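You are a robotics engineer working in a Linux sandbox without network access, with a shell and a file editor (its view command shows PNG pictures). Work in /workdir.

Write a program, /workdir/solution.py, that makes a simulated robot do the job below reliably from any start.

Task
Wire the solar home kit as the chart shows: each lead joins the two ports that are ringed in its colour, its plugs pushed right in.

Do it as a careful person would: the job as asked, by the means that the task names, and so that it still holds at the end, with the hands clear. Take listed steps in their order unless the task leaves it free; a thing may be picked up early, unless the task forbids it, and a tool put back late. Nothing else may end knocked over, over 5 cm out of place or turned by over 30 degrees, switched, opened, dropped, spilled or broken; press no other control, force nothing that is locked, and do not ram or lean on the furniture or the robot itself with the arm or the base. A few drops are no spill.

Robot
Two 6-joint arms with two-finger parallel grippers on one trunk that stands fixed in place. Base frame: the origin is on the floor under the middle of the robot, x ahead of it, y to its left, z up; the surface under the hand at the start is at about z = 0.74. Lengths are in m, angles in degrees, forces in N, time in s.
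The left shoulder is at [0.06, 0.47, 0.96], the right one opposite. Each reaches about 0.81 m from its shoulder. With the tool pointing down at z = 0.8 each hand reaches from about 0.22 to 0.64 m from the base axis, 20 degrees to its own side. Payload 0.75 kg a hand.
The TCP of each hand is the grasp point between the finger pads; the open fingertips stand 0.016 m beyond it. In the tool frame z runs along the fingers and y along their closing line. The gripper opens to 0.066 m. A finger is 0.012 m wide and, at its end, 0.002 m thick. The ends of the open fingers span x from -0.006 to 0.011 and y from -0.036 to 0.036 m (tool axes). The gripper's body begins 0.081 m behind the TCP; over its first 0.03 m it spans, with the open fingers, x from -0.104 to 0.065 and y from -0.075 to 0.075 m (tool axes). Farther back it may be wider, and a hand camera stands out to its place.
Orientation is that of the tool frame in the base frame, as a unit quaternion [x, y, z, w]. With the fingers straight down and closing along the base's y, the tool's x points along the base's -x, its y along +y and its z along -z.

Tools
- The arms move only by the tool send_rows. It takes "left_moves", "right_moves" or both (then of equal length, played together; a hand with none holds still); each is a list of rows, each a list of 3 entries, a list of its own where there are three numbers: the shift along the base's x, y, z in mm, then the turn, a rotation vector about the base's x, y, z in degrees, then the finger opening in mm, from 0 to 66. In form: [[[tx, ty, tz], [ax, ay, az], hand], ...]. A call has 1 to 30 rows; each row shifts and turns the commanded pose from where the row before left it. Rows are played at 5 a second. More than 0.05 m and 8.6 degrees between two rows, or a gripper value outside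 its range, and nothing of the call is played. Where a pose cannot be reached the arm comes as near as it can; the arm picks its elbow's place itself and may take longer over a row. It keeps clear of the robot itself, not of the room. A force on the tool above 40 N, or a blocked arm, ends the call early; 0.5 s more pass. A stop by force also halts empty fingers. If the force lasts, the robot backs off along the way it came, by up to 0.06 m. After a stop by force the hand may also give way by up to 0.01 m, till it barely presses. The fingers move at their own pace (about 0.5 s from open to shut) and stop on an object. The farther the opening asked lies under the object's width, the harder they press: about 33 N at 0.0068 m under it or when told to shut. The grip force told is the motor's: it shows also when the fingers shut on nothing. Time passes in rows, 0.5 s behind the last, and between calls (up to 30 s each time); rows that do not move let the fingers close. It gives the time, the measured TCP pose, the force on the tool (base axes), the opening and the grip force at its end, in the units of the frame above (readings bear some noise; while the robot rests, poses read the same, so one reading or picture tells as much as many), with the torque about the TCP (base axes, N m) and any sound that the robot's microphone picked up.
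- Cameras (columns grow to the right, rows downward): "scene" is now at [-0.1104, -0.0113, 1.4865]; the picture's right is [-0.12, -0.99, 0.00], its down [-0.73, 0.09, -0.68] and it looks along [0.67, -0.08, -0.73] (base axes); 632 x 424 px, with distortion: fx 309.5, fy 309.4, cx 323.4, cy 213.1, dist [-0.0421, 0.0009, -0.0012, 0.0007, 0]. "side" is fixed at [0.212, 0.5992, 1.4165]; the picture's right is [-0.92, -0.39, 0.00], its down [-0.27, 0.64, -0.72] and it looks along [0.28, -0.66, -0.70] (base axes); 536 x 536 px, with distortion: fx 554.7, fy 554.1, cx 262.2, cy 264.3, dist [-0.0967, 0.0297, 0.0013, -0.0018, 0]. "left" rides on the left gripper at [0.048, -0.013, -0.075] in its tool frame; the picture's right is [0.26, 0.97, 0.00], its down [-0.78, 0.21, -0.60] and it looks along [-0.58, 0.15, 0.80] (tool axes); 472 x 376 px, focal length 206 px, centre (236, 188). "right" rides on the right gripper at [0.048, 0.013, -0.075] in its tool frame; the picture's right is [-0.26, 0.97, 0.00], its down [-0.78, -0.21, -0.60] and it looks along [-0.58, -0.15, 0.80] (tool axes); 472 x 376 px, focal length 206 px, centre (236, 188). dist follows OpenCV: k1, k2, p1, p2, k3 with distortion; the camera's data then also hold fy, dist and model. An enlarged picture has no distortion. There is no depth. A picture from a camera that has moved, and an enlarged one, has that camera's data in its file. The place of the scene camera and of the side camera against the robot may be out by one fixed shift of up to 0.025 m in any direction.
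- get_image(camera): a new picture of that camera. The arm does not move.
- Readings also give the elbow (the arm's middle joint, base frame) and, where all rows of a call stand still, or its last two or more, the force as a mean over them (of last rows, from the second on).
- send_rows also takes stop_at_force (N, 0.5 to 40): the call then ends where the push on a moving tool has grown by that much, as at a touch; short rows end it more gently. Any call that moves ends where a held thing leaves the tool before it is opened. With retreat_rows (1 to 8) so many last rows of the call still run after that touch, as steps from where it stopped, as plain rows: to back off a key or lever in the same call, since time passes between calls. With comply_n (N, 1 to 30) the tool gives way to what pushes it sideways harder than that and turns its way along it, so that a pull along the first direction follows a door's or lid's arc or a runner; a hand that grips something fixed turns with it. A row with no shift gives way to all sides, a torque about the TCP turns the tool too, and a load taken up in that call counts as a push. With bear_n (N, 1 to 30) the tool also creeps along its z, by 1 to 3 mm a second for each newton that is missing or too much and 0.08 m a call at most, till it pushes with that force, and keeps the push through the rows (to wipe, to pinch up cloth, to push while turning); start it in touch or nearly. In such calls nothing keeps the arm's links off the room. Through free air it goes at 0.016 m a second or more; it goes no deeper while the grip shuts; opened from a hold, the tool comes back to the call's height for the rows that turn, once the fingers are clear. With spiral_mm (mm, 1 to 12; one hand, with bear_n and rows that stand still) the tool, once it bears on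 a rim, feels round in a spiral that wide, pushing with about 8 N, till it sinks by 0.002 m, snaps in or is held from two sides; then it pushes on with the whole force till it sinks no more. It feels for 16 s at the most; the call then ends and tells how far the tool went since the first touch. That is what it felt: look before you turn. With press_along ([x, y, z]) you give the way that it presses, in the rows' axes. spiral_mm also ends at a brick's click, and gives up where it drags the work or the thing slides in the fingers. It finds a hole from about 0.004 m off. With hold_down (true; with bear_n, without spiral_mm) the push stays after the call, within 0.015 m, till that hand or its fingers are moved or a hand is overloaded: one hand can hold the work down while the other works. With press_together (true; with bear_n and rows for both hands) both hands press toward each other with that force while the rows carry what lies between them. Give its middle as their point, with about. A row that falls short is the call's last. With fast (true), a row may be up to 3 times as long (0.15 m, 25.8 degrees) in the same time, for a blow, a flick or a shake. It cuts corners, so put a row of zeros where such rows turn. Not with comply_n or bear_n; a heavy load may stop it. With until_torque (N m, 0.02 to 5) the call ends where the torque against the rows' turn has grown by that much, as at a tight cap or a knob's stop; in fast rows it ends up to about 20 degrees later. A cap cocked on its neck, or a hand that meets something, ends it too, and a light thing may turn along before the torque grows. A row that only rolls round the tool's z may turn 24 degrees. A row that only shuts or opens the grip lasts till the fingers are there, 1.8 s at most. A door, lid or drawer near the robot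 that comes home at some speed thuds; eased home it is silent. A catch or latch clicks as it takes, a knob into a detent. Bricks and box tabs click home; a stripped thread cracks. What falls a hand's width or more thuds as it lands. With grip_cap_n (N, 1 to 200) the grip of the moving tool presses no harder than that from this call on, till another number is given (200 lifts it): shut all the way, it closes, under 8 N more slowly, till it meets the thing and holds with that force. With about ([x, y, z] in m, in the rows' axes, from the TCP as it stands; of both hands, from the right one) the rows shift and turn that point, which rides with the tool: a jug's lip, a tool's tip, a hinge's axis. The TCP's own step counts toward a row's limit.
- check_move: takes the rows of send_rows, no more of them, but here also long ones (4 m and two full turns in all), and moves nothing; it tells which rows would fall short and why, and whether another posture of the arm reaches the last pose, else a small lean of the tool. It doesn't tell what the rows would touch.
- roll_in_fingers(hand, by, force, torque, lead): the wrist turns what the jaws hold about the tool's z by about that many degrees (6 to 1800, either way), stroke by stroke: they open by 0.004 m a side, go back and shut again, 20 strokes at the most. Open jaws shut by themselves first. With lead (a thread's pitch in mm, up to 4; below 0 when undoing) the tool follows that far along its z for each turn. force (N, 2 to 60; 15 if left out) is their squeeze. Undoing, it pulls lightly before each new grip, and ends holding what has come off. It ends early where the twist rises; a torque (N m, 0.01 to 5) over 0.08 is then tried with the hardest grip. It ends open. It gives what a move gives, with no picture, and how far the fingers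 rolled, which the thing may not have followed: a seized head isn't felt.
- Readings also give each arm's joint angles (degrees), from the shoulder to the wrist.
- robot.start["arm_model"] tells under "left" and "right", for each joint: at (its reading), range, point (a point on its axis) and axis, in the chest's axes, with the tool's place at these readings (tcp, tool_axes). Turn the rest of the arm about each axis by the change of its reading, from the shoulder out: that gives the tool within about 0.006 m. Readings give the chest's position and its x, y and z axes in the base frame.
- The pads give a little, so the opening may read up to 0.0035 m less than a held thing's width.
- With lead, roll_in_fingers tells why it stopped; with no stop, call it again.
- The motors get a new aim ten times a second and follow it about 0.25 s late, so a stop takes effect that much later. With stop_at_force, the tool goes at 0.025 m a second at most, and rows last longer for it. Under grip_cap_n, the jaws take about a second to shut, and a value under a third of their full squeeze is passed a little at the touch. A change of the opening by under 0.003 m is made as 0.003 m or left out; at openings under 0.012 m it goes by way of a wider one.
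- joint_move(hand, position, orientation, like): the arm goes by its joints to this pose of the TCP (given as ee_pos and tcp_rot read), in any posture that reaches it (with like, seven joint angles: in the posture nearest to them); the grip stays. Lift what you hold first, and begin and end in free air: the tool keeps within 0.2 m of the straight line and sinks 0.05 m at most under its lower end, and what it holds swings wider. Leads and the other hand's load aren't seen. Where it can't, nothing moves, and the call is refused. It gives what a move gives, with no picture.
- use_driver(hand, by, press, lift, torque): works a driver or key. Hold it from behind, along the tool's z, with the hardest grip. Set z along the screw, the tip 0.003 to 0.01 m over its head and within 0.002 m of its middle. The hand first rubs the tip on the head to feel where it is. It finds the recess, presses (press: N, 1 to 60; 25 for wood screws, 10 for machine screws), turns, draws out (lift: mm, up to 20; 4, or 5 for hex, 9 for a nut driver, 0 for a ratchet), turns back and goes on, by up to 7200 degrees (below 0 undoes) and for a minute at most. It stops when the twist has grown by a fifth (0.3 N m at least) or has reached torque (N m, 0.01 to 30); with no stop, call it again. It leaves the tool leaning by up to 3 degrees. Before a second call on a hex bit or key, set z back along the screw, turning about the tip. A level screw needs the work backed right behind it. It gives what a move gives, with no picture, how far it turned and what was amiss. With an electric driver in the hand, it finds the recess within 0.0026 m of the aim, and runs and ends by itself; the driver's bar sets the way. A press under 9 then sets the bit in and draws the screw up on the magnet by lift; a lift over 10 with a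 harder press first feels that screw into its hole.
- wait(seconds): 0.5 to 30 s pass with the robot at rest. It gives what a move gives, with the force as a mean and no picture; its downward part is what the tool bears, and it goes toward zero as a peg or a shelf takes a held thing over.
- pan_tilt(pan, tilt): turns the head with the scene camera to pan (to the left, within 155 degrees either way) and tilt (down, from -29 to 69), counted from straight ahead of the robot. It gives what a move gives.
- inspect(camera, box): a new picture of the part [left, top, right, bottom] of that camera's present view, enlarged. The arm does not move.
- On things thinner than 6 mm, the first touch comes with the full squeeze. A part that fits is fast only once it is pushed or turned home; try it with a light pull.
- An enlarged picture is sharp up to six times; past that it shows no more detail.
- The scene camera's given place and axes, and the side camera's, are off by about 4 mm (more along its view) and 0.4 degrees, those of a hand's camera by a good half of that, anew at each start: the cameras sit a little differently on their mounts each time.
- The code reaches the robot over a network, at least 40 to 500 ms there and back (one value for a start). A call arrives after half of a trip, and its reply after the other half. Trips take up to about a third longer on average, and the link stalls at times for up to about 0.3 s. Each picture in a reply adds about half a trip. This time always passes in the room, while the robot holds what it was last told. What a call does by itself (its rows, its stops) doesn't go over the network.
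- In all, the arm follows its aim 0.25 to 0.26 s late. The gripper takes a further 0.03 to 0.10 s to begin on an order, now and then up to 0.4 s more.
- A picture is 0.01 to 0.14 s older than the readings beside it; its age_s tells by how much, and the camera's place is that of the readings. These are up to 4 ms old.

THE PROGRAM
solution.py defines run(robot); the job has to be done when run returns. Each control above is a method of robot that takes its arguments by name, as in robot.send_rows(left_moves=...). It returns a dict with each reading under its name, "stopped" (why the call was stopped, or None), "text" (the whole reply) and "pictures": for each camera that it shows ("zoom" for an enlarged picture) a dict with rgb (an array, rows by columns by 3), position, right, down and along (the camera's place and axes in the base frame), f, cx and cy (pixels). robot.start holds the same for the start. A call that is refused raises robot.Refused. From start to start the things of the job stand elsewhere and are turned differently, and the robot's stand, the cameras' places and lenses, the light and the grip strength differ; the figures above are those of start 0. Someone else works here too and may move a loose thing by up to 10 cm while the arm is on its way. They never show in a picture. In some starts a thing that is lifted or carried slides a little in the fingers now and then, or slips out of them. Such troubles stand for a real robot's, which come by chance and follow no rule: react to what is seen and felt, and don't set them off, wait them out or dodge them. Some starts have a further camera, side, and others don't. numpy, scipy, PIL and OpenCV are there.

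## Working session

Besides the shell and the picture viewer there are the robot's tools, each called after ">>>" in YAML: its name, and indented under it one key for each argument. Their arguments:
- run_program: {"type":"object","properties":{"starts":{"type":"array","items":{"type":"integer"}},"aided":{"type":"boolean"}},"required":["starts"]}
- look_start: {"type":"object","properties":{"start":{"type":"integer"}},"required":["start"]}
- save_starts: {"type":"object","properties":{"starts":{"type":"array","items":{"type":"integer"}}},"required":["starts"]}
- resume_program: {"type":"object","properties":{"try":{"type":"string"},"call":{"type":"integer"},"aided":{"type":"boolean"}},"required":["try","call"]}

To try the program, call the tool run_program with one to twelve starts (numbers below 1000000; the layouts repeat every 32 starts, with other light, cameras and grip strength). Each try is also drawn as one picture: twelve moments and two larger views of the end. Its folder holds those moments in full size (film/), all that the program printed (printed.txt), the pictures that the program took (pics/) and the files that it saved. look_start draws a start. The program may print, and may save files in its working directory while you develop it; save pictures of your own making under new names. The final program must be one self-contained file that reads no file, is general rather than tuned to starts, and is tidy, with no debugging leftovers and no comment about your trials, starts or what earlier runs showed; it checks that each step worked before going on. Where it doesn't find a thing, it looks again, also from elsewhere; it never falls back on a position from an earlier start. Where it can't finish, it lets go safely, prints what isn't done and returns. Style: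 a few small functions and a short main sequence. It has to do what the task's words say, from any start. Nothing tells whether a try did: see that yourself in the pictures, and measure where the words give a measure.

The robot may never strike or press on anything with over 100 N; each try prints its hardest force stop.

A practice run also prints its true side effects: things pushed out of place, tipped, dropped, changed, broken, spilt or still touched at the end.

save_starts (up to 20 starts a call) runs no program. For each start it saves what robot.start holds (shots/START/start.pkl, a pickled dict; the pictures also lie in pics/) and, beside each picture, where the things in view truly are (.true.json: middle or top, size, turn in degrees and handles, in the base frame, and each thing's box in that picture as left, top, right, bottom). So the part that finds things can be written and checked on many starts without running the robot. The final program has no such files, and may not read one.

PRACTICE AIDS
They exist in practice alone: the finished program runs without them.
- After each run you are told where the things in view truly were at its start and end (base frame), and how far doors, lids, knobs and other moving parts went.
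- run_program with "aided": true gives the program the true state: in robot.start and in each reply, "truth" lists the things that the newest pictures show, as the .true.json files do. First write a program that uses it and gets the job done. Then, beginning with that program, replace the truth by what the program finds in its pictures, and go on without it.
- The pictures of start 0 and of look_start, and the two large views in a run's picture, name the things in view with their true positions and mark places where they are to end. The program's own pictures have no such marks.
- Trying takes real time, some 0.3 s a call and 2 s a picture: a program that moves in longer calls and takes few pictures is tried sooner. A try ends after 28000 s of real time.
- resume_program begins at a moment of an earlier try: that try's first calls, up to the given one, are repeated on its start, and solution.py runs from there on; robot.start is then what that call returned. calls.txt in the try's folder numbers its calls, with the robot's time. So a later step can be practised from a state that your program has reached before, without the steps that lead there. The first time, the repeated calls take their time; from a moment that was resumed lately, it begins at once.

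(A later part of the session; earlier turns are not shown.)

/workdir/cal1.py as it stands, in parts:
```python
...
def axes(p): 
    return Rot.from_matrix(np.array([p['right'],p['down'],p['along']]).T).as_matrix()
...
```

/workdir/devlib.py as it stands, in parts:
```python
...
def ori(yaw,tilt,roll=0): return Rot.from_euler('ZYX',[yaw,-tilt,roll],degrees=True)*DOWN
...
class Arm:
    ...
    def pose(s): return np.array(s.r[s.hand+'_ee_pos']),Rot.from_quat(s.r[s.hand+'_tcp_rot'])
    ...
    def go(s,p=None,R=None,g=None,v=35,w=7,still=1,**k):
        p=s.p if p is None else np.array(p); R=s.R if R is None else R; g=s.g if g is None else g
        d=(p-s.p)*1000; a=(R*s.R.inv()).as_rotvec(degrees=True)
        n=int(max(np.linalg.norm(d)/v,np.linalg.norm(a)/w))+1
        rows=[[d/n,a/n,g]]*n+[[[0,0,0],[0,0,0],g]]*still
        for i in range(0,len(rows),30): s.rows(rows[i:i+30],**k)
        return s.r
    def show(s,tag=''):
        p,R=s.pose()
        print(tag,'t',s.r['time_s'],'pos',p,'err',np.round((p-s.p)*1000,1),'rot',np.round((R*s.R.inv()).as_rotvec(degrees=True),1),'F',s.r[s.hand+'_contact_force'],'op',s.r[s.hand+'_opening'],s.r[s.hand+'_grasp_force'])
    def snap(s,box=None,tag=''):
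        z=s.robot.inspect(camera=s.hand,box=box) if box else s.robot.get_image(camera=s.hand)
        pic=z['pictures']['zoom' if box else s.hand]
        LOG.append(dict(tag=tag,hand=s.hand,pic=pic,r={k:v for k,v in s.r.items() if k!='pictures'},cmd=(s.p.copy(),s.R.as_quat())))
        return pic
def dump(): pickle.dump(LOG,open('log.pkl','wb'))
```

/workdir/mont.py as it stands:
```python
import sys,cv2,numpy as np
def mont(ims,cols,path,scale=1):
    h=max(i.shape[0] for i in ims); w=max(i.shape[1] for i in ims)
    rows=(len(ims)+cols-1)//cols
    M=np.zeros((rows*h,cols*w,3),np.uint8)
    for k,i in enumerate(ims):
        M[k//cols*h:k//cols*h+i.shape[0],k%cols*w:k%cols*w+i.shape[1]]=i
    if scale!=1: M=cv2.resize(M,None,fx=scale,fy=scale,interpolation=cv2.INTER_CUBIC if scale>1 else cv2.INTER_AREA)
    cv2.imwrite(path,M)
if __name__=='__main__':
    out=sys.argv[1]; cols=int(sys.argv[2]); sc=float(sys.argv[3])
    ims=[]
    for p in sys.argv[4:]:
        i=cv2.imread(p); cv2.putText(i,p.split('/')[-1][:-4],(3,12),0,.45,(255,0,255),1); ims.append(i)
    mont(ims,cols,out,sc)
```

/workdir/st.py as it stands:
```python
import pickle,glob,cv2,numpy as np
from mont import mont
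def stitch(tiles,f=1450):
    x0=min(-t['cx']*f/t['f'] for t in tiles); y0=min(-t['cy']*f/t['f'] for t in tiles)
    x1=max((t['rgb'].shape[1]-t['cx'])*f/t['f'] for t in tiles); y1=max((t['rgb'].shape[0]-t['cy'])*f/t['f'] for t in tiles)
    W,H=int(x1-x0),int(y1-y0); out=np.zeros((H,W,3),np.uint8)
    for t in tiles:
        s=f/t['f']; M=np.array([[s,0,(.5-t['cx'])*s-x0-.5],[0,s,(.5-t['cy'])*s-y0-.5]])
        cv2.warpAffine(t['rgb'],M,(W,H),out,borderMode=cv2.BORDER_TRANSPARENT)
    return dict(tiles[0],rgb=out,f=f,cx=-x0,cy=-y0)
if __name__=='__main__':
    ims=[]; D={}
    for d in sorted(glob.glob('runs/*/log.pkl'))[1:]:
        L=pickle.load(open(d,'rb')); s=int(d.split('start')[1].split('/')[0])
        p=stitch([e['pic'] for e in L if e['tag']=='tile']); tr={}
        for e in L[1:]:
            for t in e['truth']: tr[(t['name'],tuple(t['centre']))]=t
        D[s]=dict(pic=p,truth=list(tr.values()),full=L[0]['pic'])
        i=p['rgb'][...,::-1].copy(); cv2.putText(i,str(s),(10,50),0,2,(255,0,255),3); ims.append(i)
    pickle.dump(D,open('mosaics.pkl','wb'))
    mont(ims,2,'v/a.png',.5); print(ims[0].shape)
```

View /workdir/v/a.png

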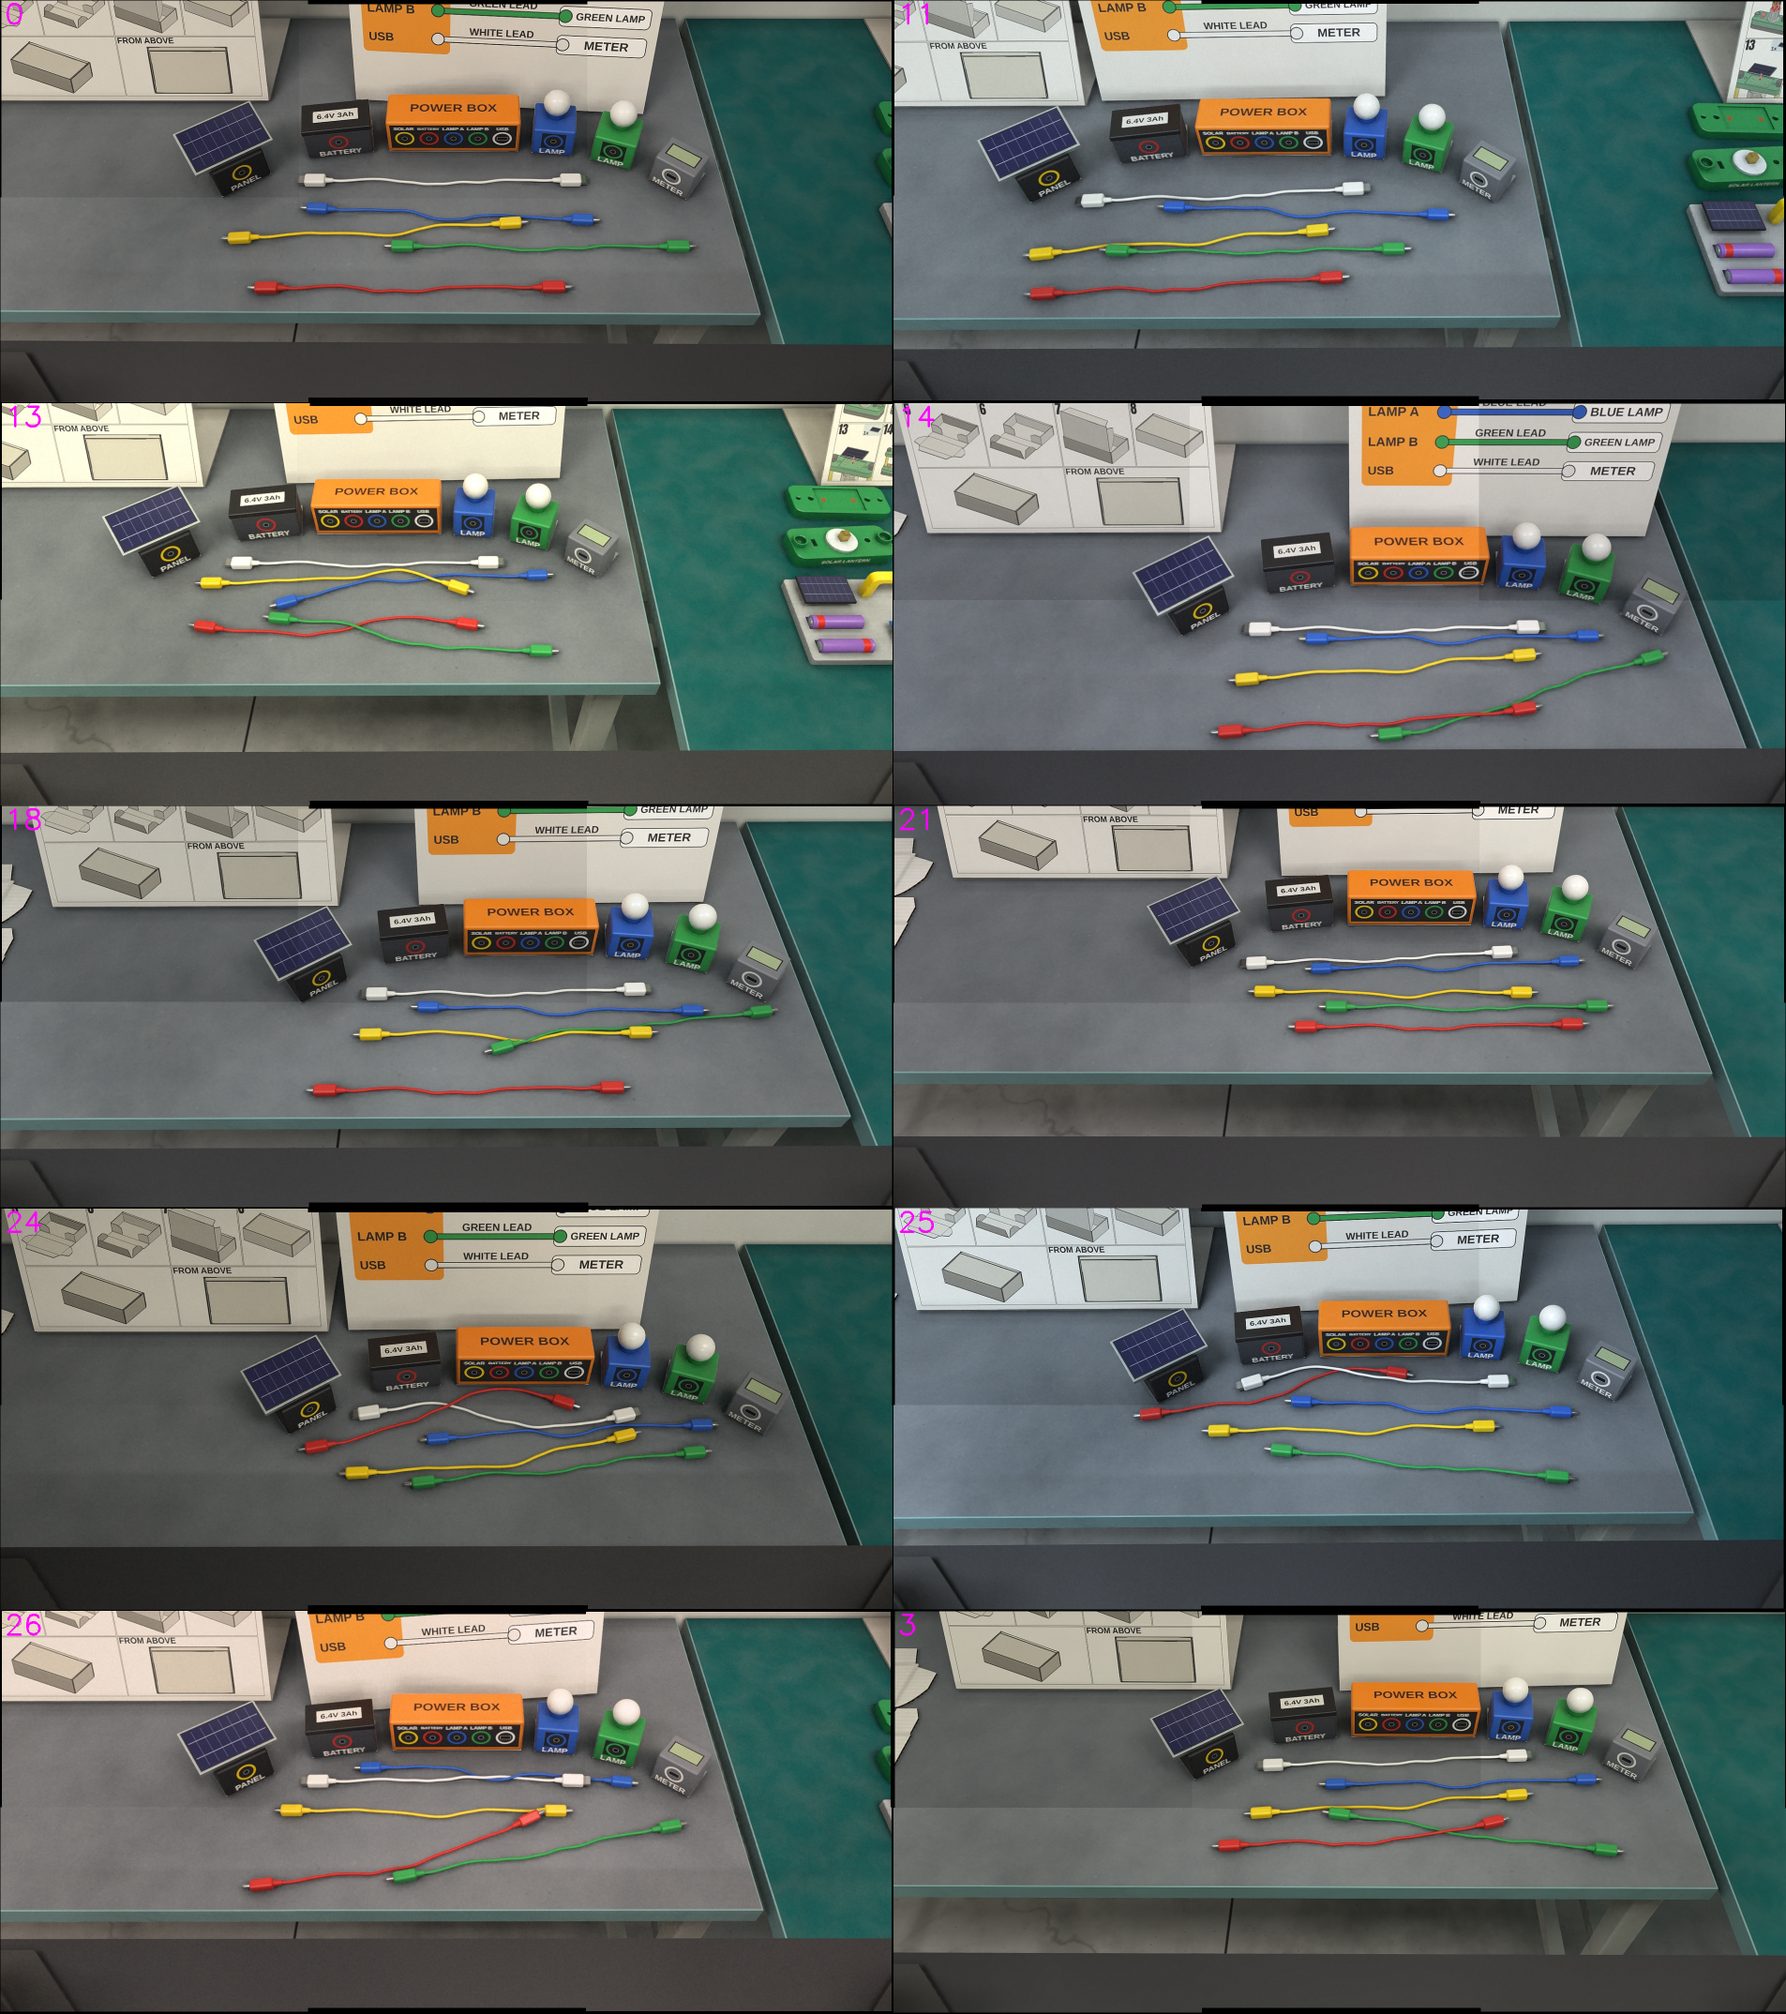

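```bash
cd /workdir
cat > kin.py <<'EOF'
import numpy as np
from scipy.spatial.transform import Rotation as Rot
J6=[0,1,3,4,5,6]
def turn(axis,a):
    x,y,z=axis; K=np.array([[0,-z,y],[z,0,-x],[-y,x,0]]); return np.eye(3)+np.sin(a)*K+(1-np.cos(a))*K@K
class Kin:
    def __init__(s,start,hand):
        m=start['arm_model'][hand]; c=np.array(start['chest position'])
        s.q0=np.array(m['at'])[J6]; s.lim=np.array(m['range'])[J6]; s.pt=np.array(m['point'])[J6]+c
        s.ax=np.array(m['axis'])[J6]; s.ax/=np.linalg.norm(s.ax,axis=1)[:,None]
        s.T0=np.eye(4); s.T0[:3,:3]=Rot.from_matrix(np.array(m['tool_axes']).T).as_matrix(); s.T0[:3,3]=m['tcp']+c
    def fk(s,q,jac=False):
        T=np.eye(4); ax=[];pt=[]
        for a,p,d in zip(s.ax,s.pt,np.radians(q-s.q0)):
            ax.append(T[:3,:3]@a); pt.append(T[:3,:3]@p+T[:3,3])
            S=np.eye(4); S[:3,:3]=turn(a,d); S[:3,3]=p-S[:3,:3]@p; T=T@S
        T=T@s.T0
        if not jac: return T
        return T,np.r_[np.cross(ax,T[:3,3]-np.array(pt)).T,np.array(ax).T]*np.pi/180
    def ik(s,G,q):
        q=np.array(q,float)
        for i in range(60):
            T,J=s.fk(q,True); e=np.r_[G[:3,3]-T[:3,3],Rot.from_matrix(G[:3,:3]@T[:3,:3].T).as_rotvec()]
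            if abs(e).max()<1e-6: return q
            d=np.linalg.solve(J.T@J+1e-9*np.eye(6),J.T@e); q+=d*min(1,15/abs(d).max())
        return None
def mat(p,R):
    T=np.eye(4); T[:3,:3]=R.as_matrix(); T[:3,3]=p; return T
if __name__=='__main__':
    import pickle
    np.set_printoptions(precision=2,suppress=True,linewidth=170)
    st=pickle.load(open('shots/0/start.pkl','rb')); L=pickle.load(open('runs/005_start0/log.pkl','rb'))
    for e in L[1:8]+L[-14:-7]:
        h=e['hand']; K=Kin(st,h); r=e['r']; q=np.array(r[h+'_joint angles'])[J6]; T=K.fk(q); M=mat(r[h+'_ee_pos'],Rot.from_quat(r[h+'_tcp_rot']))
        qc=K.ik(mat(e['cmd'][0],Rot.from_quat(e['cmd'][1])),q)
        print(h,(T[:3,3]-M[:3,3])*1000,Rot.from_matrix(T[:3,:3]@M[:3,:3].T).as_rotvec(degrees=True),K.ik(M,q)-q,None if qc is None else qc-q)
EOF
python3 kin.py
cat > exp.py <<'EOF'
import sys; sys.path.insert(0,'/workdir')
from kin import *
np.set_printoptions(precision=2,suppress=True,linewidth=170)
def run(robot):
    A={h:Arm(robot,h) for h in ('left','right')}
    park={'left':[0.22,0.52,1.02],'right':[0.22,-0.52,1.02]}
    for h in A: A[h].go(park[h],ori(0,0),66)
    for h in ['left']:
        a=A[h]; K=Kin(robot.start,h)
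        a.go([.42,.08,.85],ori(0,30),66)
        qm=lambda: K.ik(mat(*a.pose()),np.array(a.r[h+'_joint angles'])[J6])
        qc=K.ik(mat(a.p,a.R),qm())
        for k,st in enumerate([1.5,1.5]+[-.4]*9+[.4]*9+[-3,3,0,0]):
            qc=qc+st*np.array([1,1,1,1,1,1]); T=K.fk(qc); q0=qm()
            a.go(T[:3,3],Rot.from_matrix(T[:3,:3]))
            print(st,'moved',qm()-q0,'lag',qc-qm(),'F',a.r[h+'_contact_force'])
        for k in range(3):
            q0=qm(); a.r=robot.wait(seconds=3); print('wait',qm()-q0)
        a.go(park[h],ori(0,0))
EOF
cat devlib.py exp.py > solution.py
```

```text
left [0.14 0.18 0.22] [-0.04  0.01 -0.01] [ 0.03  0.06 -0.06 -0.03  0.05  0.04] [-0.05  1.36 -2.59 -0.11  1.19 -0.06]
left [0.55 0.35 0.45] [-0.03 -0.03  0.05] [ 0.06  0.04 -0.    0.01  0.    0.01] [-0.04  1.15 -2.47  0.17  0.87 -0.41]
left [-0.23 -0.56  0.65] [-0.14  0.07 -0.02] [-0.02  0.08  0.02 -0.15  0.07  0.07] [-0.07 -0.96 -1.17  0.57  0.66 -0.64]
left [ 0.57 -0.08  0.1 ] [-0.04  0.07  0.06] [ 0.07 -0.12  0.25 -0.09 -0.14  0.04] [-0.05  1.21 -2.42  0.01  1.38 -0.03]
left [0.65 0.31 0.31] [-0.02  0.09  0.09] [ 0.1  -0.37  0.83 -0.1  -0.46  0.18] None
left [0.6  0.08 0.32] [0.04 0.04 0.  ] [ 0.06 -0.05  0.19 -0.02 -0.19  0.06] [  2.98   0.91   0.54 -12.97  -9.79  26.  ]
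left [ 0.42  0.37 -0.36] [-0.05 -0.04  0.04] [ 0.05  0.23 -0.53  0.02  0.3  -0.2 ] None
right [-0.03  0.39  0.3 ] [ 0.06 -0.1  -0.02] [-0.04 -0.    0.03  0.09  0.03 -0.11] [ 0.05  1.52 -3.16 -0.08  1.76 -0.12]
right [-0.2  -0.07  0.1 ] [-0.06  0.02  0.11] [-0.01  0.05 -0.08 -0.01  0.    0.11] [ 0.15  2.28 -4.8   0.37  2.02 -0.84]
right [-0.28 -0.01 -0.14] [-0.09  0.01 -0.05] [-0.04 -0.05  0.09 -0.05 -0.15  0.06] [ 0.01 -0.55 -2.28  0.39  0.93 -0.63]
right [ 0.14 -0.52 -0.  ] [-0.09  0.11 -0.08] [ 0.05 -0.1   0.2  -0.04 -0.24 -0.  ] [ 0.17  3.95 -8.21 -0.12  4.3  -0.61]
right [0.81 0.07 0.44] [ 0.06  0.03 -0.  ] [ 0.09 -0.04  0.17 -0.18 -0.08  0.21] [ 0.18 -0.77 -1.17 -1.28  0.34  0.81]
right [-0.01 -0.1  -0.2 ] [-0.04  0.04 -0.03] [ 0.01 -0.12  0.22 -0.03 -0.14  0.05] None
right [ 0.68 -0.1   0.32] [ 0.02  0.01 -0.03] [ 0.07 -0.01  0.11  0.39 -0.09 -0.39] [   8.77    3.11   -7.17 -119.05    5.48  145.48]
```

>>> run_program:
  starts: [0,33]

```text
start 0: the program ran to its end; ended at 49 s after 31 calls; force stops 0; side effects: none; picture: runs/008_start0/film.png
truly, at the start (base frame, m): yellow test lead middle [0.37, 0.114, 0.743]; yellow plug middle [0.358, 0.284, 0.746], turned 4.0 degrees; yellow plug middle [0.382, -0.056, 0.746], turned -176.0 degrees; red test lead middle [0.289, 0.067, 0.743]; red plug middle [0.287, 0.237, 0.746], turned 0.0 degrees; red plug middle [0.289, -0.104, 0.746], turned -180.0 degrees; blue test lead middle [0.396, 0.022, 0.743]; blue plug middle [0.404, 0.193, 0.746], turned -3.0 degrees; blue plug middle [0.387, -0.148, 0.746], turned 177.0 degrees; green test lead middle [0.347, -0.092, 0.743]; green plug middle [0.346, 0.079, 0.746], turned 0.0 degrees; green plug middle [0.347, -0.263, 0.746], turned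 -180.0 degrees; white test lead middle [0.451, 0.032, 0.743]; white plug middle [0.45, 0.202, 0.746], turned 0.0 degrees; white plug middle [0.451, -0.139, 0.746], turned -180.0 degrees; wiring chart middle [0.667, -0.051, 0.904], turned -94.0 degrees
truly, at the end (base frame, m): yellow test lead middle [0.37, 0.114, 0.743]; yellow plug middle [0.358, 0.284, 0.746], turned 4.0 degrees; yellow plug middle [0.382, -0.056, 0.746], turned -176.0 degrees; red test lead middle [0.289, 0.067, 0.743]; red plug middle [0.287, 0.237, 0.746], turned 0.0 degrees; red plug middle [0.289, -0.104, 0.746], turned -180.0 degrees; blue test lead middle [0.396, 0.022, 0.743]; blue plug middle [0.404, 0.193, 0.746], turned -3.0 degrees; blue plug middle [0.387, -0.148, 0.746], turned 177.0 degrees; green test lead middle [0.347, -0.092, 0.743]; green plug middle [0.346, 0.079, 0.746], turned 0.0 degrees; green plug middle [0.347, -0.263, 0.746], turned -180.0 degrees; white test lead middle [0.451, 0.032, 0.743]; white plug middle [0.45, 0.202, 0.746], turned 0.0 degrees; white plug middle [0.451, -0.139, 0.746], turned -180.0 degrees; lantern cell middle [0.302, -0.58, 0.756], turned -90.0 degrees
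truly, parts that move: white flat box right front ear turns from 90 (shut) to 0 (open) degrees: -0 at the start, -0 to -0 on the way, -0 at the end
2]
-0.4 moved [-0.28  0.04 -0.03 -0.11 -0.42 -0.34] lag [-0.35  0.68 -1.34  0.37  0.67 -0.51] F [-0.8, 0.2, 0.6]
-0.4 moved [-0.54 -0.03 -0.14 -0.25 -0.09 -0.75] lag [-0.21  0.31 -1.6   0.21  0.36 -0.17] F [-1.2, 2.6, -0.1]
-0.4 moved [-0.43 -0.   -0.2  -0.45 -0.47 -0.3 ] lag [-0.18 -0.09 -1.8   0.26  0.43 -0.27] F [-1.2, 1.1, -0.9]
-0.4 moved [-0.43  0.04 -0.51 -0.25 -0.48 -0.48] lag [-0.15 -0.53 -1.69  0.12  0.51 -0.19] F [0.6, -0.7, -2.7]
-0.4 moved [-0.47 -0.48 -0.41 -0.41 -0.44 -0.52] lag [-0.08 -0.45 -1.68  0.13  0.55 -0.07] F [2.8, -2.9, -3.4]
-0.4 moved [-0.46 -0.37 -0.22 -0.47 -0.34 -0.42] lag [-0.02 -0.48 -1.86  0.2   0.49 -0.04] F [0.4, -1.3, -3.0]
-0.4 moved [-0.39 -0.28 -0.31 -0.58 -0.62 -0.45] lag [-0.04 -0.59 -1.95  0.38  0.71  0.  ] F [0.2, -2.1, -3.2]
-0.4 moved [-0.55 -0.59 -0.38 -0.41 -0.67  0.03] lag [ 0.11 -0.41 -1.97  0.39  0.97 -0.43] F [0.8, -1.1, -3.6]
-0.4 moved [-0.4  -0.25 -0.46  0.11 -0.22 -0.93] lag [ 0.12 -0.56 -1.92 -0.12  0.79  0.1 ] F [1.3, -1.8, -3.2]
0.4 moved [ 0.35  0.02 -0.13 -0.25  0.06  0.72] lag [ 0.17 -0.18 -1.39  0.53  1.13 -0.21] F [1.5, -2.3, -1.9]
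0.4 moved [ 0.59 -0.01 -0.02  0.14  0.74  0.53] lag [-0.02  0.23 -0.97  0.79  0.8  -0.35] F [1.1, -1.2, -0.9]
0.4 moved [0.23 0.02 0.53 0.71 0.18 0.42] lag [ 0.15  0.61 -1.1   0.48  1.01 -0.37] F [0.4, 0.2, 0.6]
0.4 moved [0.39 0.   0.46 0.51 0.6  0.  ] lag [ 0.16  1.01 -1.16  0.37  0.82  0.03] F [-1.6, 2.2, 1.4]
0.4 moved [0.32 0.16 0.55 0.43 0.1  0.51] lag [ 0.24  1.25 -1.31  0.34  1.12 -0.09] F [1.2, -1.0, 1.9]
0.4 moved [ 0.42  0.65 -0.1   0.4   0.71 -0.02] lag [ 0.22  1.   -0.81  0.33  0.81  0.33] F [-0.1, -0.4, 1.7]
0.4 moved [0.47 0.28 0.53 0.3  0.47 0.57] lag [ 0.15  1.12 -0.94  0.43  0.74  0.16] F [-1.0, 1.1, 2.2]
0.4 moved [0.36 0.16 0.76 0.39 0.02 0.65] lag [ 0.19  1.36 -1.3   0.44  1.11 -0.09] F [0.1, -0.5, 1.9]
0.4 moved [0.49 0.36 0.34 0.41 0.56 0.47] lag [ 0.09  1.4  -1.24  0.43  0.96 -0.16] F [0.0, 0.8, 1.8]
-3 moved [-2.7  -0.95 -2.58 -2.7  -2.23 -2.9 ] lag [-0.2  -0.65 -1.67  0.13  0.19 -0.26] F [0.6, -2.8, -3.0]
3 moved [2.95 1.34 2.24 2.61 2.58 2.9 ] lag [-0.15  1.01 -0.9   0.52  0.61 -0.16] F [-0.1, 1.5, 0.8]
0 moved [ 0.08  0.05  0.01 -0.23  0.08  0.22] lag [-0.22  0.96 -0.91  0.75  0.54 -0.39] F [-1.6, 1.3, 1.5]
0 moved [-0.04 -0.   -0.02  0.19  0.02 -0.18] lag [-0.18  0.97 -0.89  0.56  0.52 -0.21] F [-0.4, 2.2, 1.2]
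wait [ 0.04  0.09  0.04 -0.08  0.02  0.11]
wait [-0.01  0.07 -0.04  0.11  0.1  -0.1 ]
wait [ 0.   -0.01  0.11 -0.05 -0.09  0.08]

start 33: the program ran to its end; ended at 49 s after 31 calls; force stops 0; side effects: none; picture: runs/008_start33/film.png
truly, at the start (base frame, m): yellow test lead middle [0.386, 0.055, 0.744]; yellow plug middle [0.374, 0.226, 0.746], turned 0.0 degrees; yellow plug middle [0.411, -0.114, 0.746], turned -167.0 degrees; red test lead middle [0.314, 0.026, 0.743]; red plug middle [0.319, 0.197, 0.746], turned -2.0 degrees; red plug middle [0.309, -0.145, 0.746], turned 178.0 degrees; blue test lead middle [0.406, -0.063, 0.743]; blue plug middle [0.406, 0.104, 0.746], turned 11.0 degrees; blue plug middle [0.394, -0.232, 0.746], turned 178.0 degrees; green test lead middle [0.351, -0.07, 0.743]; green plug middle [0.345, 0.1, 0.746], turned 2.0 degrees; green plug middle [0.356, -0.241, 0.746], turned -178.0 degrees; white test lead middle [0.448, 0.055, 0.743]; white plug middle [0.456, 0.225, 0.746], turned -3.0 degrees; white plug middle [0.439, -0.115, 0.746], turned 177.0 degrees; wiring chart middle [0.683, -0.042, 0.904], turned -88.0 degrees
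truly, at the end (base frame, m): yellow test lead middle [0.386, 0.055, 0.744]; yellow plug middle [0.374, 0.226, 0.746], turned 0.0 degrees; yellow plug middle [0.411, -0.114, 0.746], turned -167.0 degrees; red test lead middle [0.314, 0.026, 0.743]; red plug middle [0.319, 0.197, 0.746], turned -2.0 degrees; red plug middle [0.309, -0.145, 0.746], turned 178.0 degrees; blue test lead middle [0.406, -0.063, 0.743]; blue plug middle [0.406, 0.104, 0.746], turned 11.0 degrees; blue plug middle [0.394, -0.232, 0.746], turned 178.0 degrees; green test lead middle [0.351, -0.07, 0.743]; green plug middle [0.345, 0.1, 0.746], turned 2.0 degrees; green plug middle [0.356, -0.241, 0.746], turned -178.0 degrees; white test lead middle [0.448, 0.055, 0.743]; white plug middle [0.456, 0.225, 0.746], turned -3.0 degrees; white plug middle [0.439, -0.115, 0.746], turned 177.0 degrees; lantern cell middle [0.302, -0.58, 0.756], turned -90.0 degrees
-0.32  0.    0.08 -0.08 -0.22 -0.79] lag [-0.27  0.36 -1.15  0.46  0.07 -0.15] F [-1.6, 2.8, 0.8]
-0.4 moved [-0.2   0.   -0.18 -0.62 -0.41  0.03] lag [-0.46 -0.04 -1.37  0.68  0.08 -0.57] F [-0.9, 0.5, -0.5]
-0.4 moved [-0.28 -0.05 -0.43 -0.24 -0.4  -0.37] lag [-0.58 -0.4  -1.34  0.51  0.08 -0.6 ] F [-0.7, -0.3, -1.7]
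-0.4 moved [-0.58 -0.02 -0.64 -0.22 -0.07 -0.33] lag [-0.4  -0.77 -1.1   0.33 -0.25 -0.68] F [0.1, -0.8, -2.5]
-0.4 moved [-0.26 -0.32 -0.25 -0.53 -0.39 -0.3 ] lag [-0.54 -0.85 -1.25  0.46 -0.26 -0.78] F [0.4, -0.7, -3.7]
-0.4 moved [-0.45 -0.59 -0.22 -0.35 -0.27 -0.57] lag [-0.49 -0.67 -1.43  0.41 -0.39 -0.61] F [-0.3, -0.4, -4.1]
-0.4 moved [-0.5  -0.76 -0.02 -0.77 -1.21 -0.21] lag [-0.39 -0.3  -1.82  0.78  0.41 -0.8 ] F [2.2, -3.5, -2.4]
-0.4 moved [-0.58 -0.71 -0.25 -0.41 -0.71 -0.57] lag [-0.22  0.01 -1.96  0.79  0.73 -0.63] F [2.9, -3.5, -2.9]
-0.4 moved [-0.4  -0.11 -0.52  0.02 -0.11 -0.64] lag [-0.22 -0.28 -1.84  0.38  0.44 -0.39] F [0.5, -1.3, -2.3]
0.4 moved [ 0.03  0.05 -0.07  0.2  -0.08  0.27] lag [ 0.15  0.06 -1.38  0.58  0.91 -0.27] F [2.6, -3.2, -2.3]
0.4 moved [ 0.47  0.01 -0.01  0.45  0.76  0.45] lag [ 0.08  0.45 -0.97  0.53  0.55 -0.32] F [-1.4, 1.8, -0.4]
0.4 moved [ 0.53 -0.03  0.45  0.01  0.07  0.6 ] lag [-0.06  0.88 -1.02  0.92  0.88 -0.52] F [0.6, -0.4, 2.5]
0.4 moved [0.39 0.45 0.03 0.59 0.88 0.12] lag [-0.05  0.83 -0.65  0.73  0.4  -0.24] F [0.1, -0.4, 2.3]
0.4 moved [0.38 0.48 0.25 0.64 0.62 0.44] lag [-0.02  0.75 -0.5   0.49  0.19 -0.28] F [-0.4, -0.3, 1.1]
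0.4 moved [0.43 0.35 0.55 0.43 0.23 0.17] lag [-0.06  0.8  -0.65  0.46  0.36 -0.05] F [-0.2, 0.2, 1.5]
0.4 moved [0.27 0.4  0.44 0.46 0.55 0.49] lag [ 0.07  0.8  -0.68  0.39  0.21 -0.14] F [-0.5, 1.7, 1.4]
0.4 moved [ 0.56  0.3   0.82  0.06 -0.02  0.88] lag [-0.09  0.9  -1.1   0.73  0.63 -0.62] F [-0.7, 1.3, 1.8]
0.4 moved [ 0.23  0.35  0.    0.78  0.59 -0.34] lag [ 0.08  0.94 -0.7   0.35  0.45  0.12] F [-0.2, 0.7, 1.2]
-3 moved [-2.78 -1.55 -1.98 -2.88 -2.69 -2.53] lag [-0.14 -0.5  -1.72  0.23  0.14 -0.35] F [0.7, -0.8, -2.5]
3 moved [3.09 1.36 2.33 2.47 2.72 2.9 ] lag [-0.23  1.13 -1.05  0.76  0.42 -0.25] F [0.4, 0.2, 1.1]
0 moved [-0.    0.    0.07 -0.03 -0.06  0.05] lag [-0.23  1.13 -1.12  0.8   0.48 -0.3 ] F [0.3, -0.6, 2.2]
0 moved [ 0.02  0.04 -0.03 -0.03  0.11  0.02] lag [-0.25  1.09 -1.09  0.83  0.37 -0.32] F [0.8, -0.9, 1.7]
wait [ 0.02  0.06  0.11 -0.1  -0.05  0.02]
wait [ 0.    0.01  0.12 -0.08  0.01  0.08]
wait [-0.02  0.05 -0.02  0.1   0.09 -0.1 ]
```

```bash
cd /workdir
cat > cal2.py <<'EOF'
from cal1 import *
from kin import *
np.set_printoptions(precision=2,suppress=True,linewidth=170)
st=pickle.load(open('shots/0/start.pkl','rb')); L=pickle.load(open('runs/005_start0/log.pkl','rb'))
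C=np.array([0.515,0.02,0.765]); K={h:Kin(st,h) for h in('left','right')}; obs=[]
for e in L[1:]:
    if e['tag']!='cal': continue
    o=pose(e['pic'],C,r0=.0119)
    if o is None: continue
    h=e['hand']; r=e['r']; M=mat(r[h+'_ee_pos'],Rot.from_quat(r[h+'_tcp_rot'])); q=K[h].ik(M,np.array(r[h+'_joint angles'])[J6])
    cam=np.eye(4); cam[:3,:3]=axes(e['pic']); cam[:3,3]=e['pic']['position']; X=np.linalg.inv(M)@cam
    B=np.eye(4); B[:3,:3]=o[0]; B[:3,3]=o[1]
    obs.append((h,q,X,B@np.linalg.inv(X)))
print(obs[0][2][:3]*1000,obs[-1][2][:3]*1000)
def f(x):
    W=mat(C+x[12:15]/1000,Rot.from_euler('z',x[15],degrees=True)); res=[]
    for h,q,X,B in obs:
        T=K[h].fk(q+(x[:6] if h=='left' else x[6:12])); G=W@B
        res.append(np.r_[(T[:3,3]-G[:3,3])*1000,Rot.from_matrix(T[:3,:3]@G[:3,:3].T).as_rotvec(degrees=True)*3])
    return np.r_[np.ravel(res),x[:12]*.5]
s=least_squares(f,np.zeros(16)); print(s.x); print(s.fun[:-12].reshape(-1,6)/[1,1,1,3,3,3])
EOF
python3 cal2.py
cat > exp.py <<'EOF'
import sys; sys.path.insert(0,'/workdir')
from kin import *
np.set_printoptions(precision=2,suppress=True,linewidth=170)
def zoomat(a,X,n=3,tag=''):
    p=a.snap(); c=np.array([p['right'],p['down'],p['along']])@(np.array(X)-p['position'])
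    u,v=c[:2]/c[2]*p['f']+[p['cx'],p['cy']]; w,h=236/n,188/n
    u=np.clip(u,w,472-w); v=np.clip(v,h,376-h)
    return a.snap([round(u-w),round(v-h),round(u+w),round(v+h)],tag)
def run(robot):
    A={h:Arm(robot,h) for h in ('left','right')}
    park={'left':[0.22,0.52,1.02],'right':[0.22,-0.52,1.02]}
    for h in A: A[h].go(park[h],ori(0,0),66)
    a=A['left']; b=A['right']
    for P in ([.287,.237,.746],[.45,.202,.746]):
        P=np.array(P)
        a.go(P+[0,0,.1],ori(0,0))
        for yaw,tilt,off in [(0,-30,(0,0,.035)),(90,-30,(0,0,.035)),(90,20,(0,-.02,.035)),(0,20,(-.025,0,.035)),(-90,20,(0,.02,.035))]:
            if P[0]>.4 and tilt<0: off=(off[0]-.01,off[1],.05); tilt=-10
            a.go(a.p+[0,0,.03],ori(yaw,0)); a.go(P+off,ori(yaw,tilt)); a.show(); zoomat(a,P,2.5,'plug')
        a.go(P+[0,0,.1],ori(0,0))
    a.go([.38,.06,.90],ori(0,0),12)
    b.go([.38,-.2,.95],ori(0,0)); b.go([.38,-.17,.93],ori(90,0)); b.go([.38,-.12,.93],ori(90,50),66); b.show(); zoomat(b,a.pose()[0]+[0,0,.03],1.3,'finger')
    a.go(R=ori(90,0));zoomat(b,a.pose()[0]+[0,0,.03],1.3,'finger')
    for g in (66,30,20,12,0):
        a.go(g=g,still=4); a.show(); a.snap([157,100,315,226],'tips')
    dump()
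EOF
cat devlib.py exp.py > solution.py
```

```text
[[ 254.14 -776.36 -576.78   48.18]
 [ 967.17  204.85  150.42  -13.14]
 [   1.38 -596.07  802.93  -74.58]] [[-256.9  -776.64 -575.18   47.11]
 [ 966.44 -205.9  -153.63   13.39]
 [   0.88 -595.35  803.47  -76.06]]Traceback (most recent call last):
  File "/workdir/cal2.py", line 21, in <module>
    s=least_squares(f,np.zeros(16)); print(s.x); print(s.fun[:-12].reshape(-1,6)/[1,1,1,3,3,3])
    return func(*args, **kwargs)
    vector_fun = VectorFunction(
        fun_wrapped,
    ...<6 lines>...
        workers=workers
    )
    self._update_fun()
    ~~~~~~~~~~~~~~~~^^
    self.f = self.fun_wrapped(xp_copy(self.x))
             ~~~~~~~~~~~~~~~~^^^^^^^^^^^^^^^^^
    return np.atleast_1d(self.fun(x))
                         ~~~~~~~~^^^
    return self.f(x, *self.args, **self.kwargs)
           ~~~~~~^^^^^^^^^^^^^^^^^^^^^^^^^^^^^^
  File "/workdir/cal2.py", line 18, in f
    T=K[h].fk(q+(x[:6] if h=='left' else x[6:12])); G=W@B
              ~^^~~~~~~~~~~~~~~~~~~~~~~~~~~~~~~~~
TypeError: unsupported operand type(s) for +: 'NoneType' and 'float'
```

>>> run_program:
  starts: [0]

```text
start 0: the program ran to its end; ended at 85 s after 65 calls; force stops 0; side effects: none; picture: runs/009_start0/film.png
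truly, at the start (base frame, m): yellow test lead middle [0.37, 0.114, 0.743]; yellow plug middle [0.358, 0.284, 0.746], turned 4.0 degrees; yellow plug middle [0.382, -0.056, 0.746], turned -176.0 degrees; red test lead middle [0.289, 0.067, 0.743]; red plug middle [0.287, 0.237, 0.746], turned 0.0 degrees; red plug middle [0.289, -0.104, 0.746], turned -180.0 degrees; blue test lead middle [0.396, 0.022, 0.743]; blue plug middle [0.404, 0.193, 0.746], turned -3.0 degrees; blue plug middle [0.387, -0.148, 0.746], turned 177.0 degrees; green test lead middle [0.347, -0.092, 0.743]; green plug middle [0.346, 0.079, 0.746], turned 0.0 degrees; green plug middle [0.347, -0.263, 0.746], turned -180.0 degrees; white test lead middle [0.451, 0.032, 0.743]; white plug middle [0.45, 0.202, 0.746], turned 0.0 degrees; white plug middle [0.451, -0.139, 0.746], turned -180.0 degrees; wiring chart middle [0.667, -0.051, 0.904], turned -94.0 degrees
truly, at the end (base frame, m): yellow test lead middle [0.37, 0.114, 0.743]; yellow plug middle [0.358, 0.284, 0.746], turned 4.0 degrees; yellow plug middle [0.382, -0.056, 0.746], turned -176.0 degrees; red test lead middle [0.289, 0.067, 0.743]; red plug middle [0.287, 0.237, 0.746], turned 0.0 degrees; red plug middle [0.289, -0.104, 0.746], turned -180.0 degrees; blue test lead middle [0.396, 0.022, 0.743]; blue plug middle [0.404, 0.193, 0.746], turned -3.0 degrees; blue plug middle [0.387, -0.148, 0.746], turned 177.0 degrees; green test lead middle [0.347, -0.092, 0.743]; green plug middle [0.346, 0.079, 0.746], turned 0.0 degrees; green plug middle [0.347, -0.263, 0.746], turned -180.0 degrees; white test lead middle [0.451, 0.032, 0.743]; white plug middle [0.45, 0.202, 0.746], turned 0.0 degrees; white plug middle [0.451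, -0.139, 0.746], turned -180.0 degrees; wiring chart middle [0.667, -0.051, 0.904], turned -94.0 degrees
truly, parts that move: white flat box right front ear turns from 90 (shut) to 0 (open) degrees: -0 at the start, -0 to -0 on the way, -0 at the end
 t 12.1 pos [0.28 0.24 0.79] err [-2.2  2.4  4.4] rot [-0.1 -0.3  0.3] F [-4.0, 2.2, 1.1] op 0.066 0.0
 t 17.7 pos [0.29 0.24 0.79] err [ 0.5 -0.2  5.6] rot [ 1.  -1.   0.5] F [0.3, -0.4, 2.1] op 0.066 0.2
 t 21.0 pos [0.28 0.22 0.79] err [-2.7  2.7  4.7] rot [ 0.9 -0.4 -0.3] F [-3.1, 4.9, 0.9] op 0.066 0.0
 t 26.2 pos [0.26 0.24 0.78] err [0.3 1.5 3.9] rot [-0.2 -0.3 -0. ] F [0.5, -2.1, 0.4] op 0.066 0.1
 t 31.4 pos [0.29 0.26 0.79] err [-1.  -0.5  5.8] rot [-0.6  1.1 -0.6] F [1.4, -0.4, 2.1] op 0.066 0.0
 t 39.4 pos [0.43 0.2  0.79] err [-5.5  2.8 -1.2] rot [-0.4 -0.  -0.1] F [-4.2, 1.8, 1.9] op 0.066 0.2
 t 44.2 pos [0.44 0.2  0.79] err [-2.1  2.2 -5.3] rot [ 1.6  0.2 -0. ] F [3.4, -3.1, -0.9] op 0.066 0.1
 t 47.0 pos [0.44 0.18 0.78] err [-5.4  0.5  0.7] rot [ 1.3  0.1 -0.1] F [-7.6, 6.2, 4.0] op 0.0655 0.0
 t 52.1 pos [0.42 0.21 0.77] err [-3.8  4.1 -9.7] rot [ 0.5  0.9 -0.1] F [3.9, -4.2, -3.4] op 0.066 0.1
 t 57.3 pos [0.45 0.22 0.78] err [-3.6 -4.5  2.8] rot [-0.5  1.2 -1.5] F [-1.3, 0.2, 4.9] op 0.0656 0.0
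 t 71.6 pos [ 0.38 -0.12  0.94] err [-1.7 -0.9  5.1] rot [-0.1  0.8  1.1] F [-0.2, 0.7, 3.1] op 0.066 0.0
 t 77.4 pos [0.38 0.06 0.9 ] err [-0.2  2.  -4. ] rot [ 1.5 -0.4 -0.3] F [-2.8, 4.2, 0.7] op 0.066 0.1
 t 79.3 pos [0.38 0.06 0.9 ] err [-0.7  2.6 -4.1] rot [ 1.8 -0.3 -0.3] F [-3.0, 4.9, -0.9] op 0.0299 0.1
 t 81.2 pos [0.38 0.06 0.9 ] err [-0.4  2.1 -5. ] rot [ 1.5 -0.4 -0.3] F [1.1, -1.2, 1.7] op 0.0201 0.1
 t 82.9 pos [0.38 0.06 0.9 ] err [-0.9  2.8 -4.2] rot [ 1.8 -0.2 -0.3] F [-2.7, 2.4, 0.3] op 0.0121 0.0
 t 84.7 pos [0.38 0.06 0.9 ] err [-0.3  2.1 -4.6] rot [ 1.5 -0.4 -0.3] F [0.7, -1.1, 1.6] op 0.0 25.9
```

```bash
cd /workdir; sed -i "s/q=K\[h\].ik(M,np.array(r\[h+'_joint angles'\])\[J6\])/q=np.array(r[h+'_joint angles'])[J6]/" cal2.py; python3 cal2.py | tail -19;  python3 mont.py v/a.png 5 0.85 $(ls runs/009_start0/pics/*zoom.png)
```

```text
 [   0.88 -595.35  803.47  -76.06]]
[ 1.56 -0.3   1.67 -4.78 -2.   -0.54  1.46  0.49 -0.46 -2.15 -1.7   2.58 -6.42  2.14  1.39 -0.15]
[[-0.44  2.82 -0.38 -0.2   0.18 -0.26]
 [-1.3   2.77  1.2  -0.19  0.2  -0.21]
 [-3.51  1.79  2.94 -0.22  1.01 -0.72]
 [ 1.43  2.94  1.85 -0.2  -0.29 -0.03]
 [-0.09 -3.74 -0.3  -0.03  0.    0.25]
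 [ 1.67  3.21  1.48 -0.14 -0.25 -0.39]
 [-1.24 -4.63  0.59 -0.14  0.16  0.11]
 [ 0.87 -1.14 -1.96 -0.2   0.08 -0.06]
 [ 3.08  2.78 -1.23  0.02 -0.06 -0.09]
 [ 1.22  0.46 -1.29 -0.26  0.42 -0.62]
 [ 0.93  2.18  0.11  0.01 -0.23 -0.27]
 [-1.38 -8.28 -2.78  0.15  0.15  0.37]
 [-1.25 -0.67 -0.44 -0.14  0.24  0.01]
 [ 0.35  0.53 -0.98  0.05  0.   -0.01]
 [-0.71  0.33 -0.04 -0.04  0.15  0.14]
 [ 0.41  0.19  1.97  0.2   0.43  0.28]
 [-0.06 -1.53 -0.74 -0.03 -0.05 -0.08]]
```

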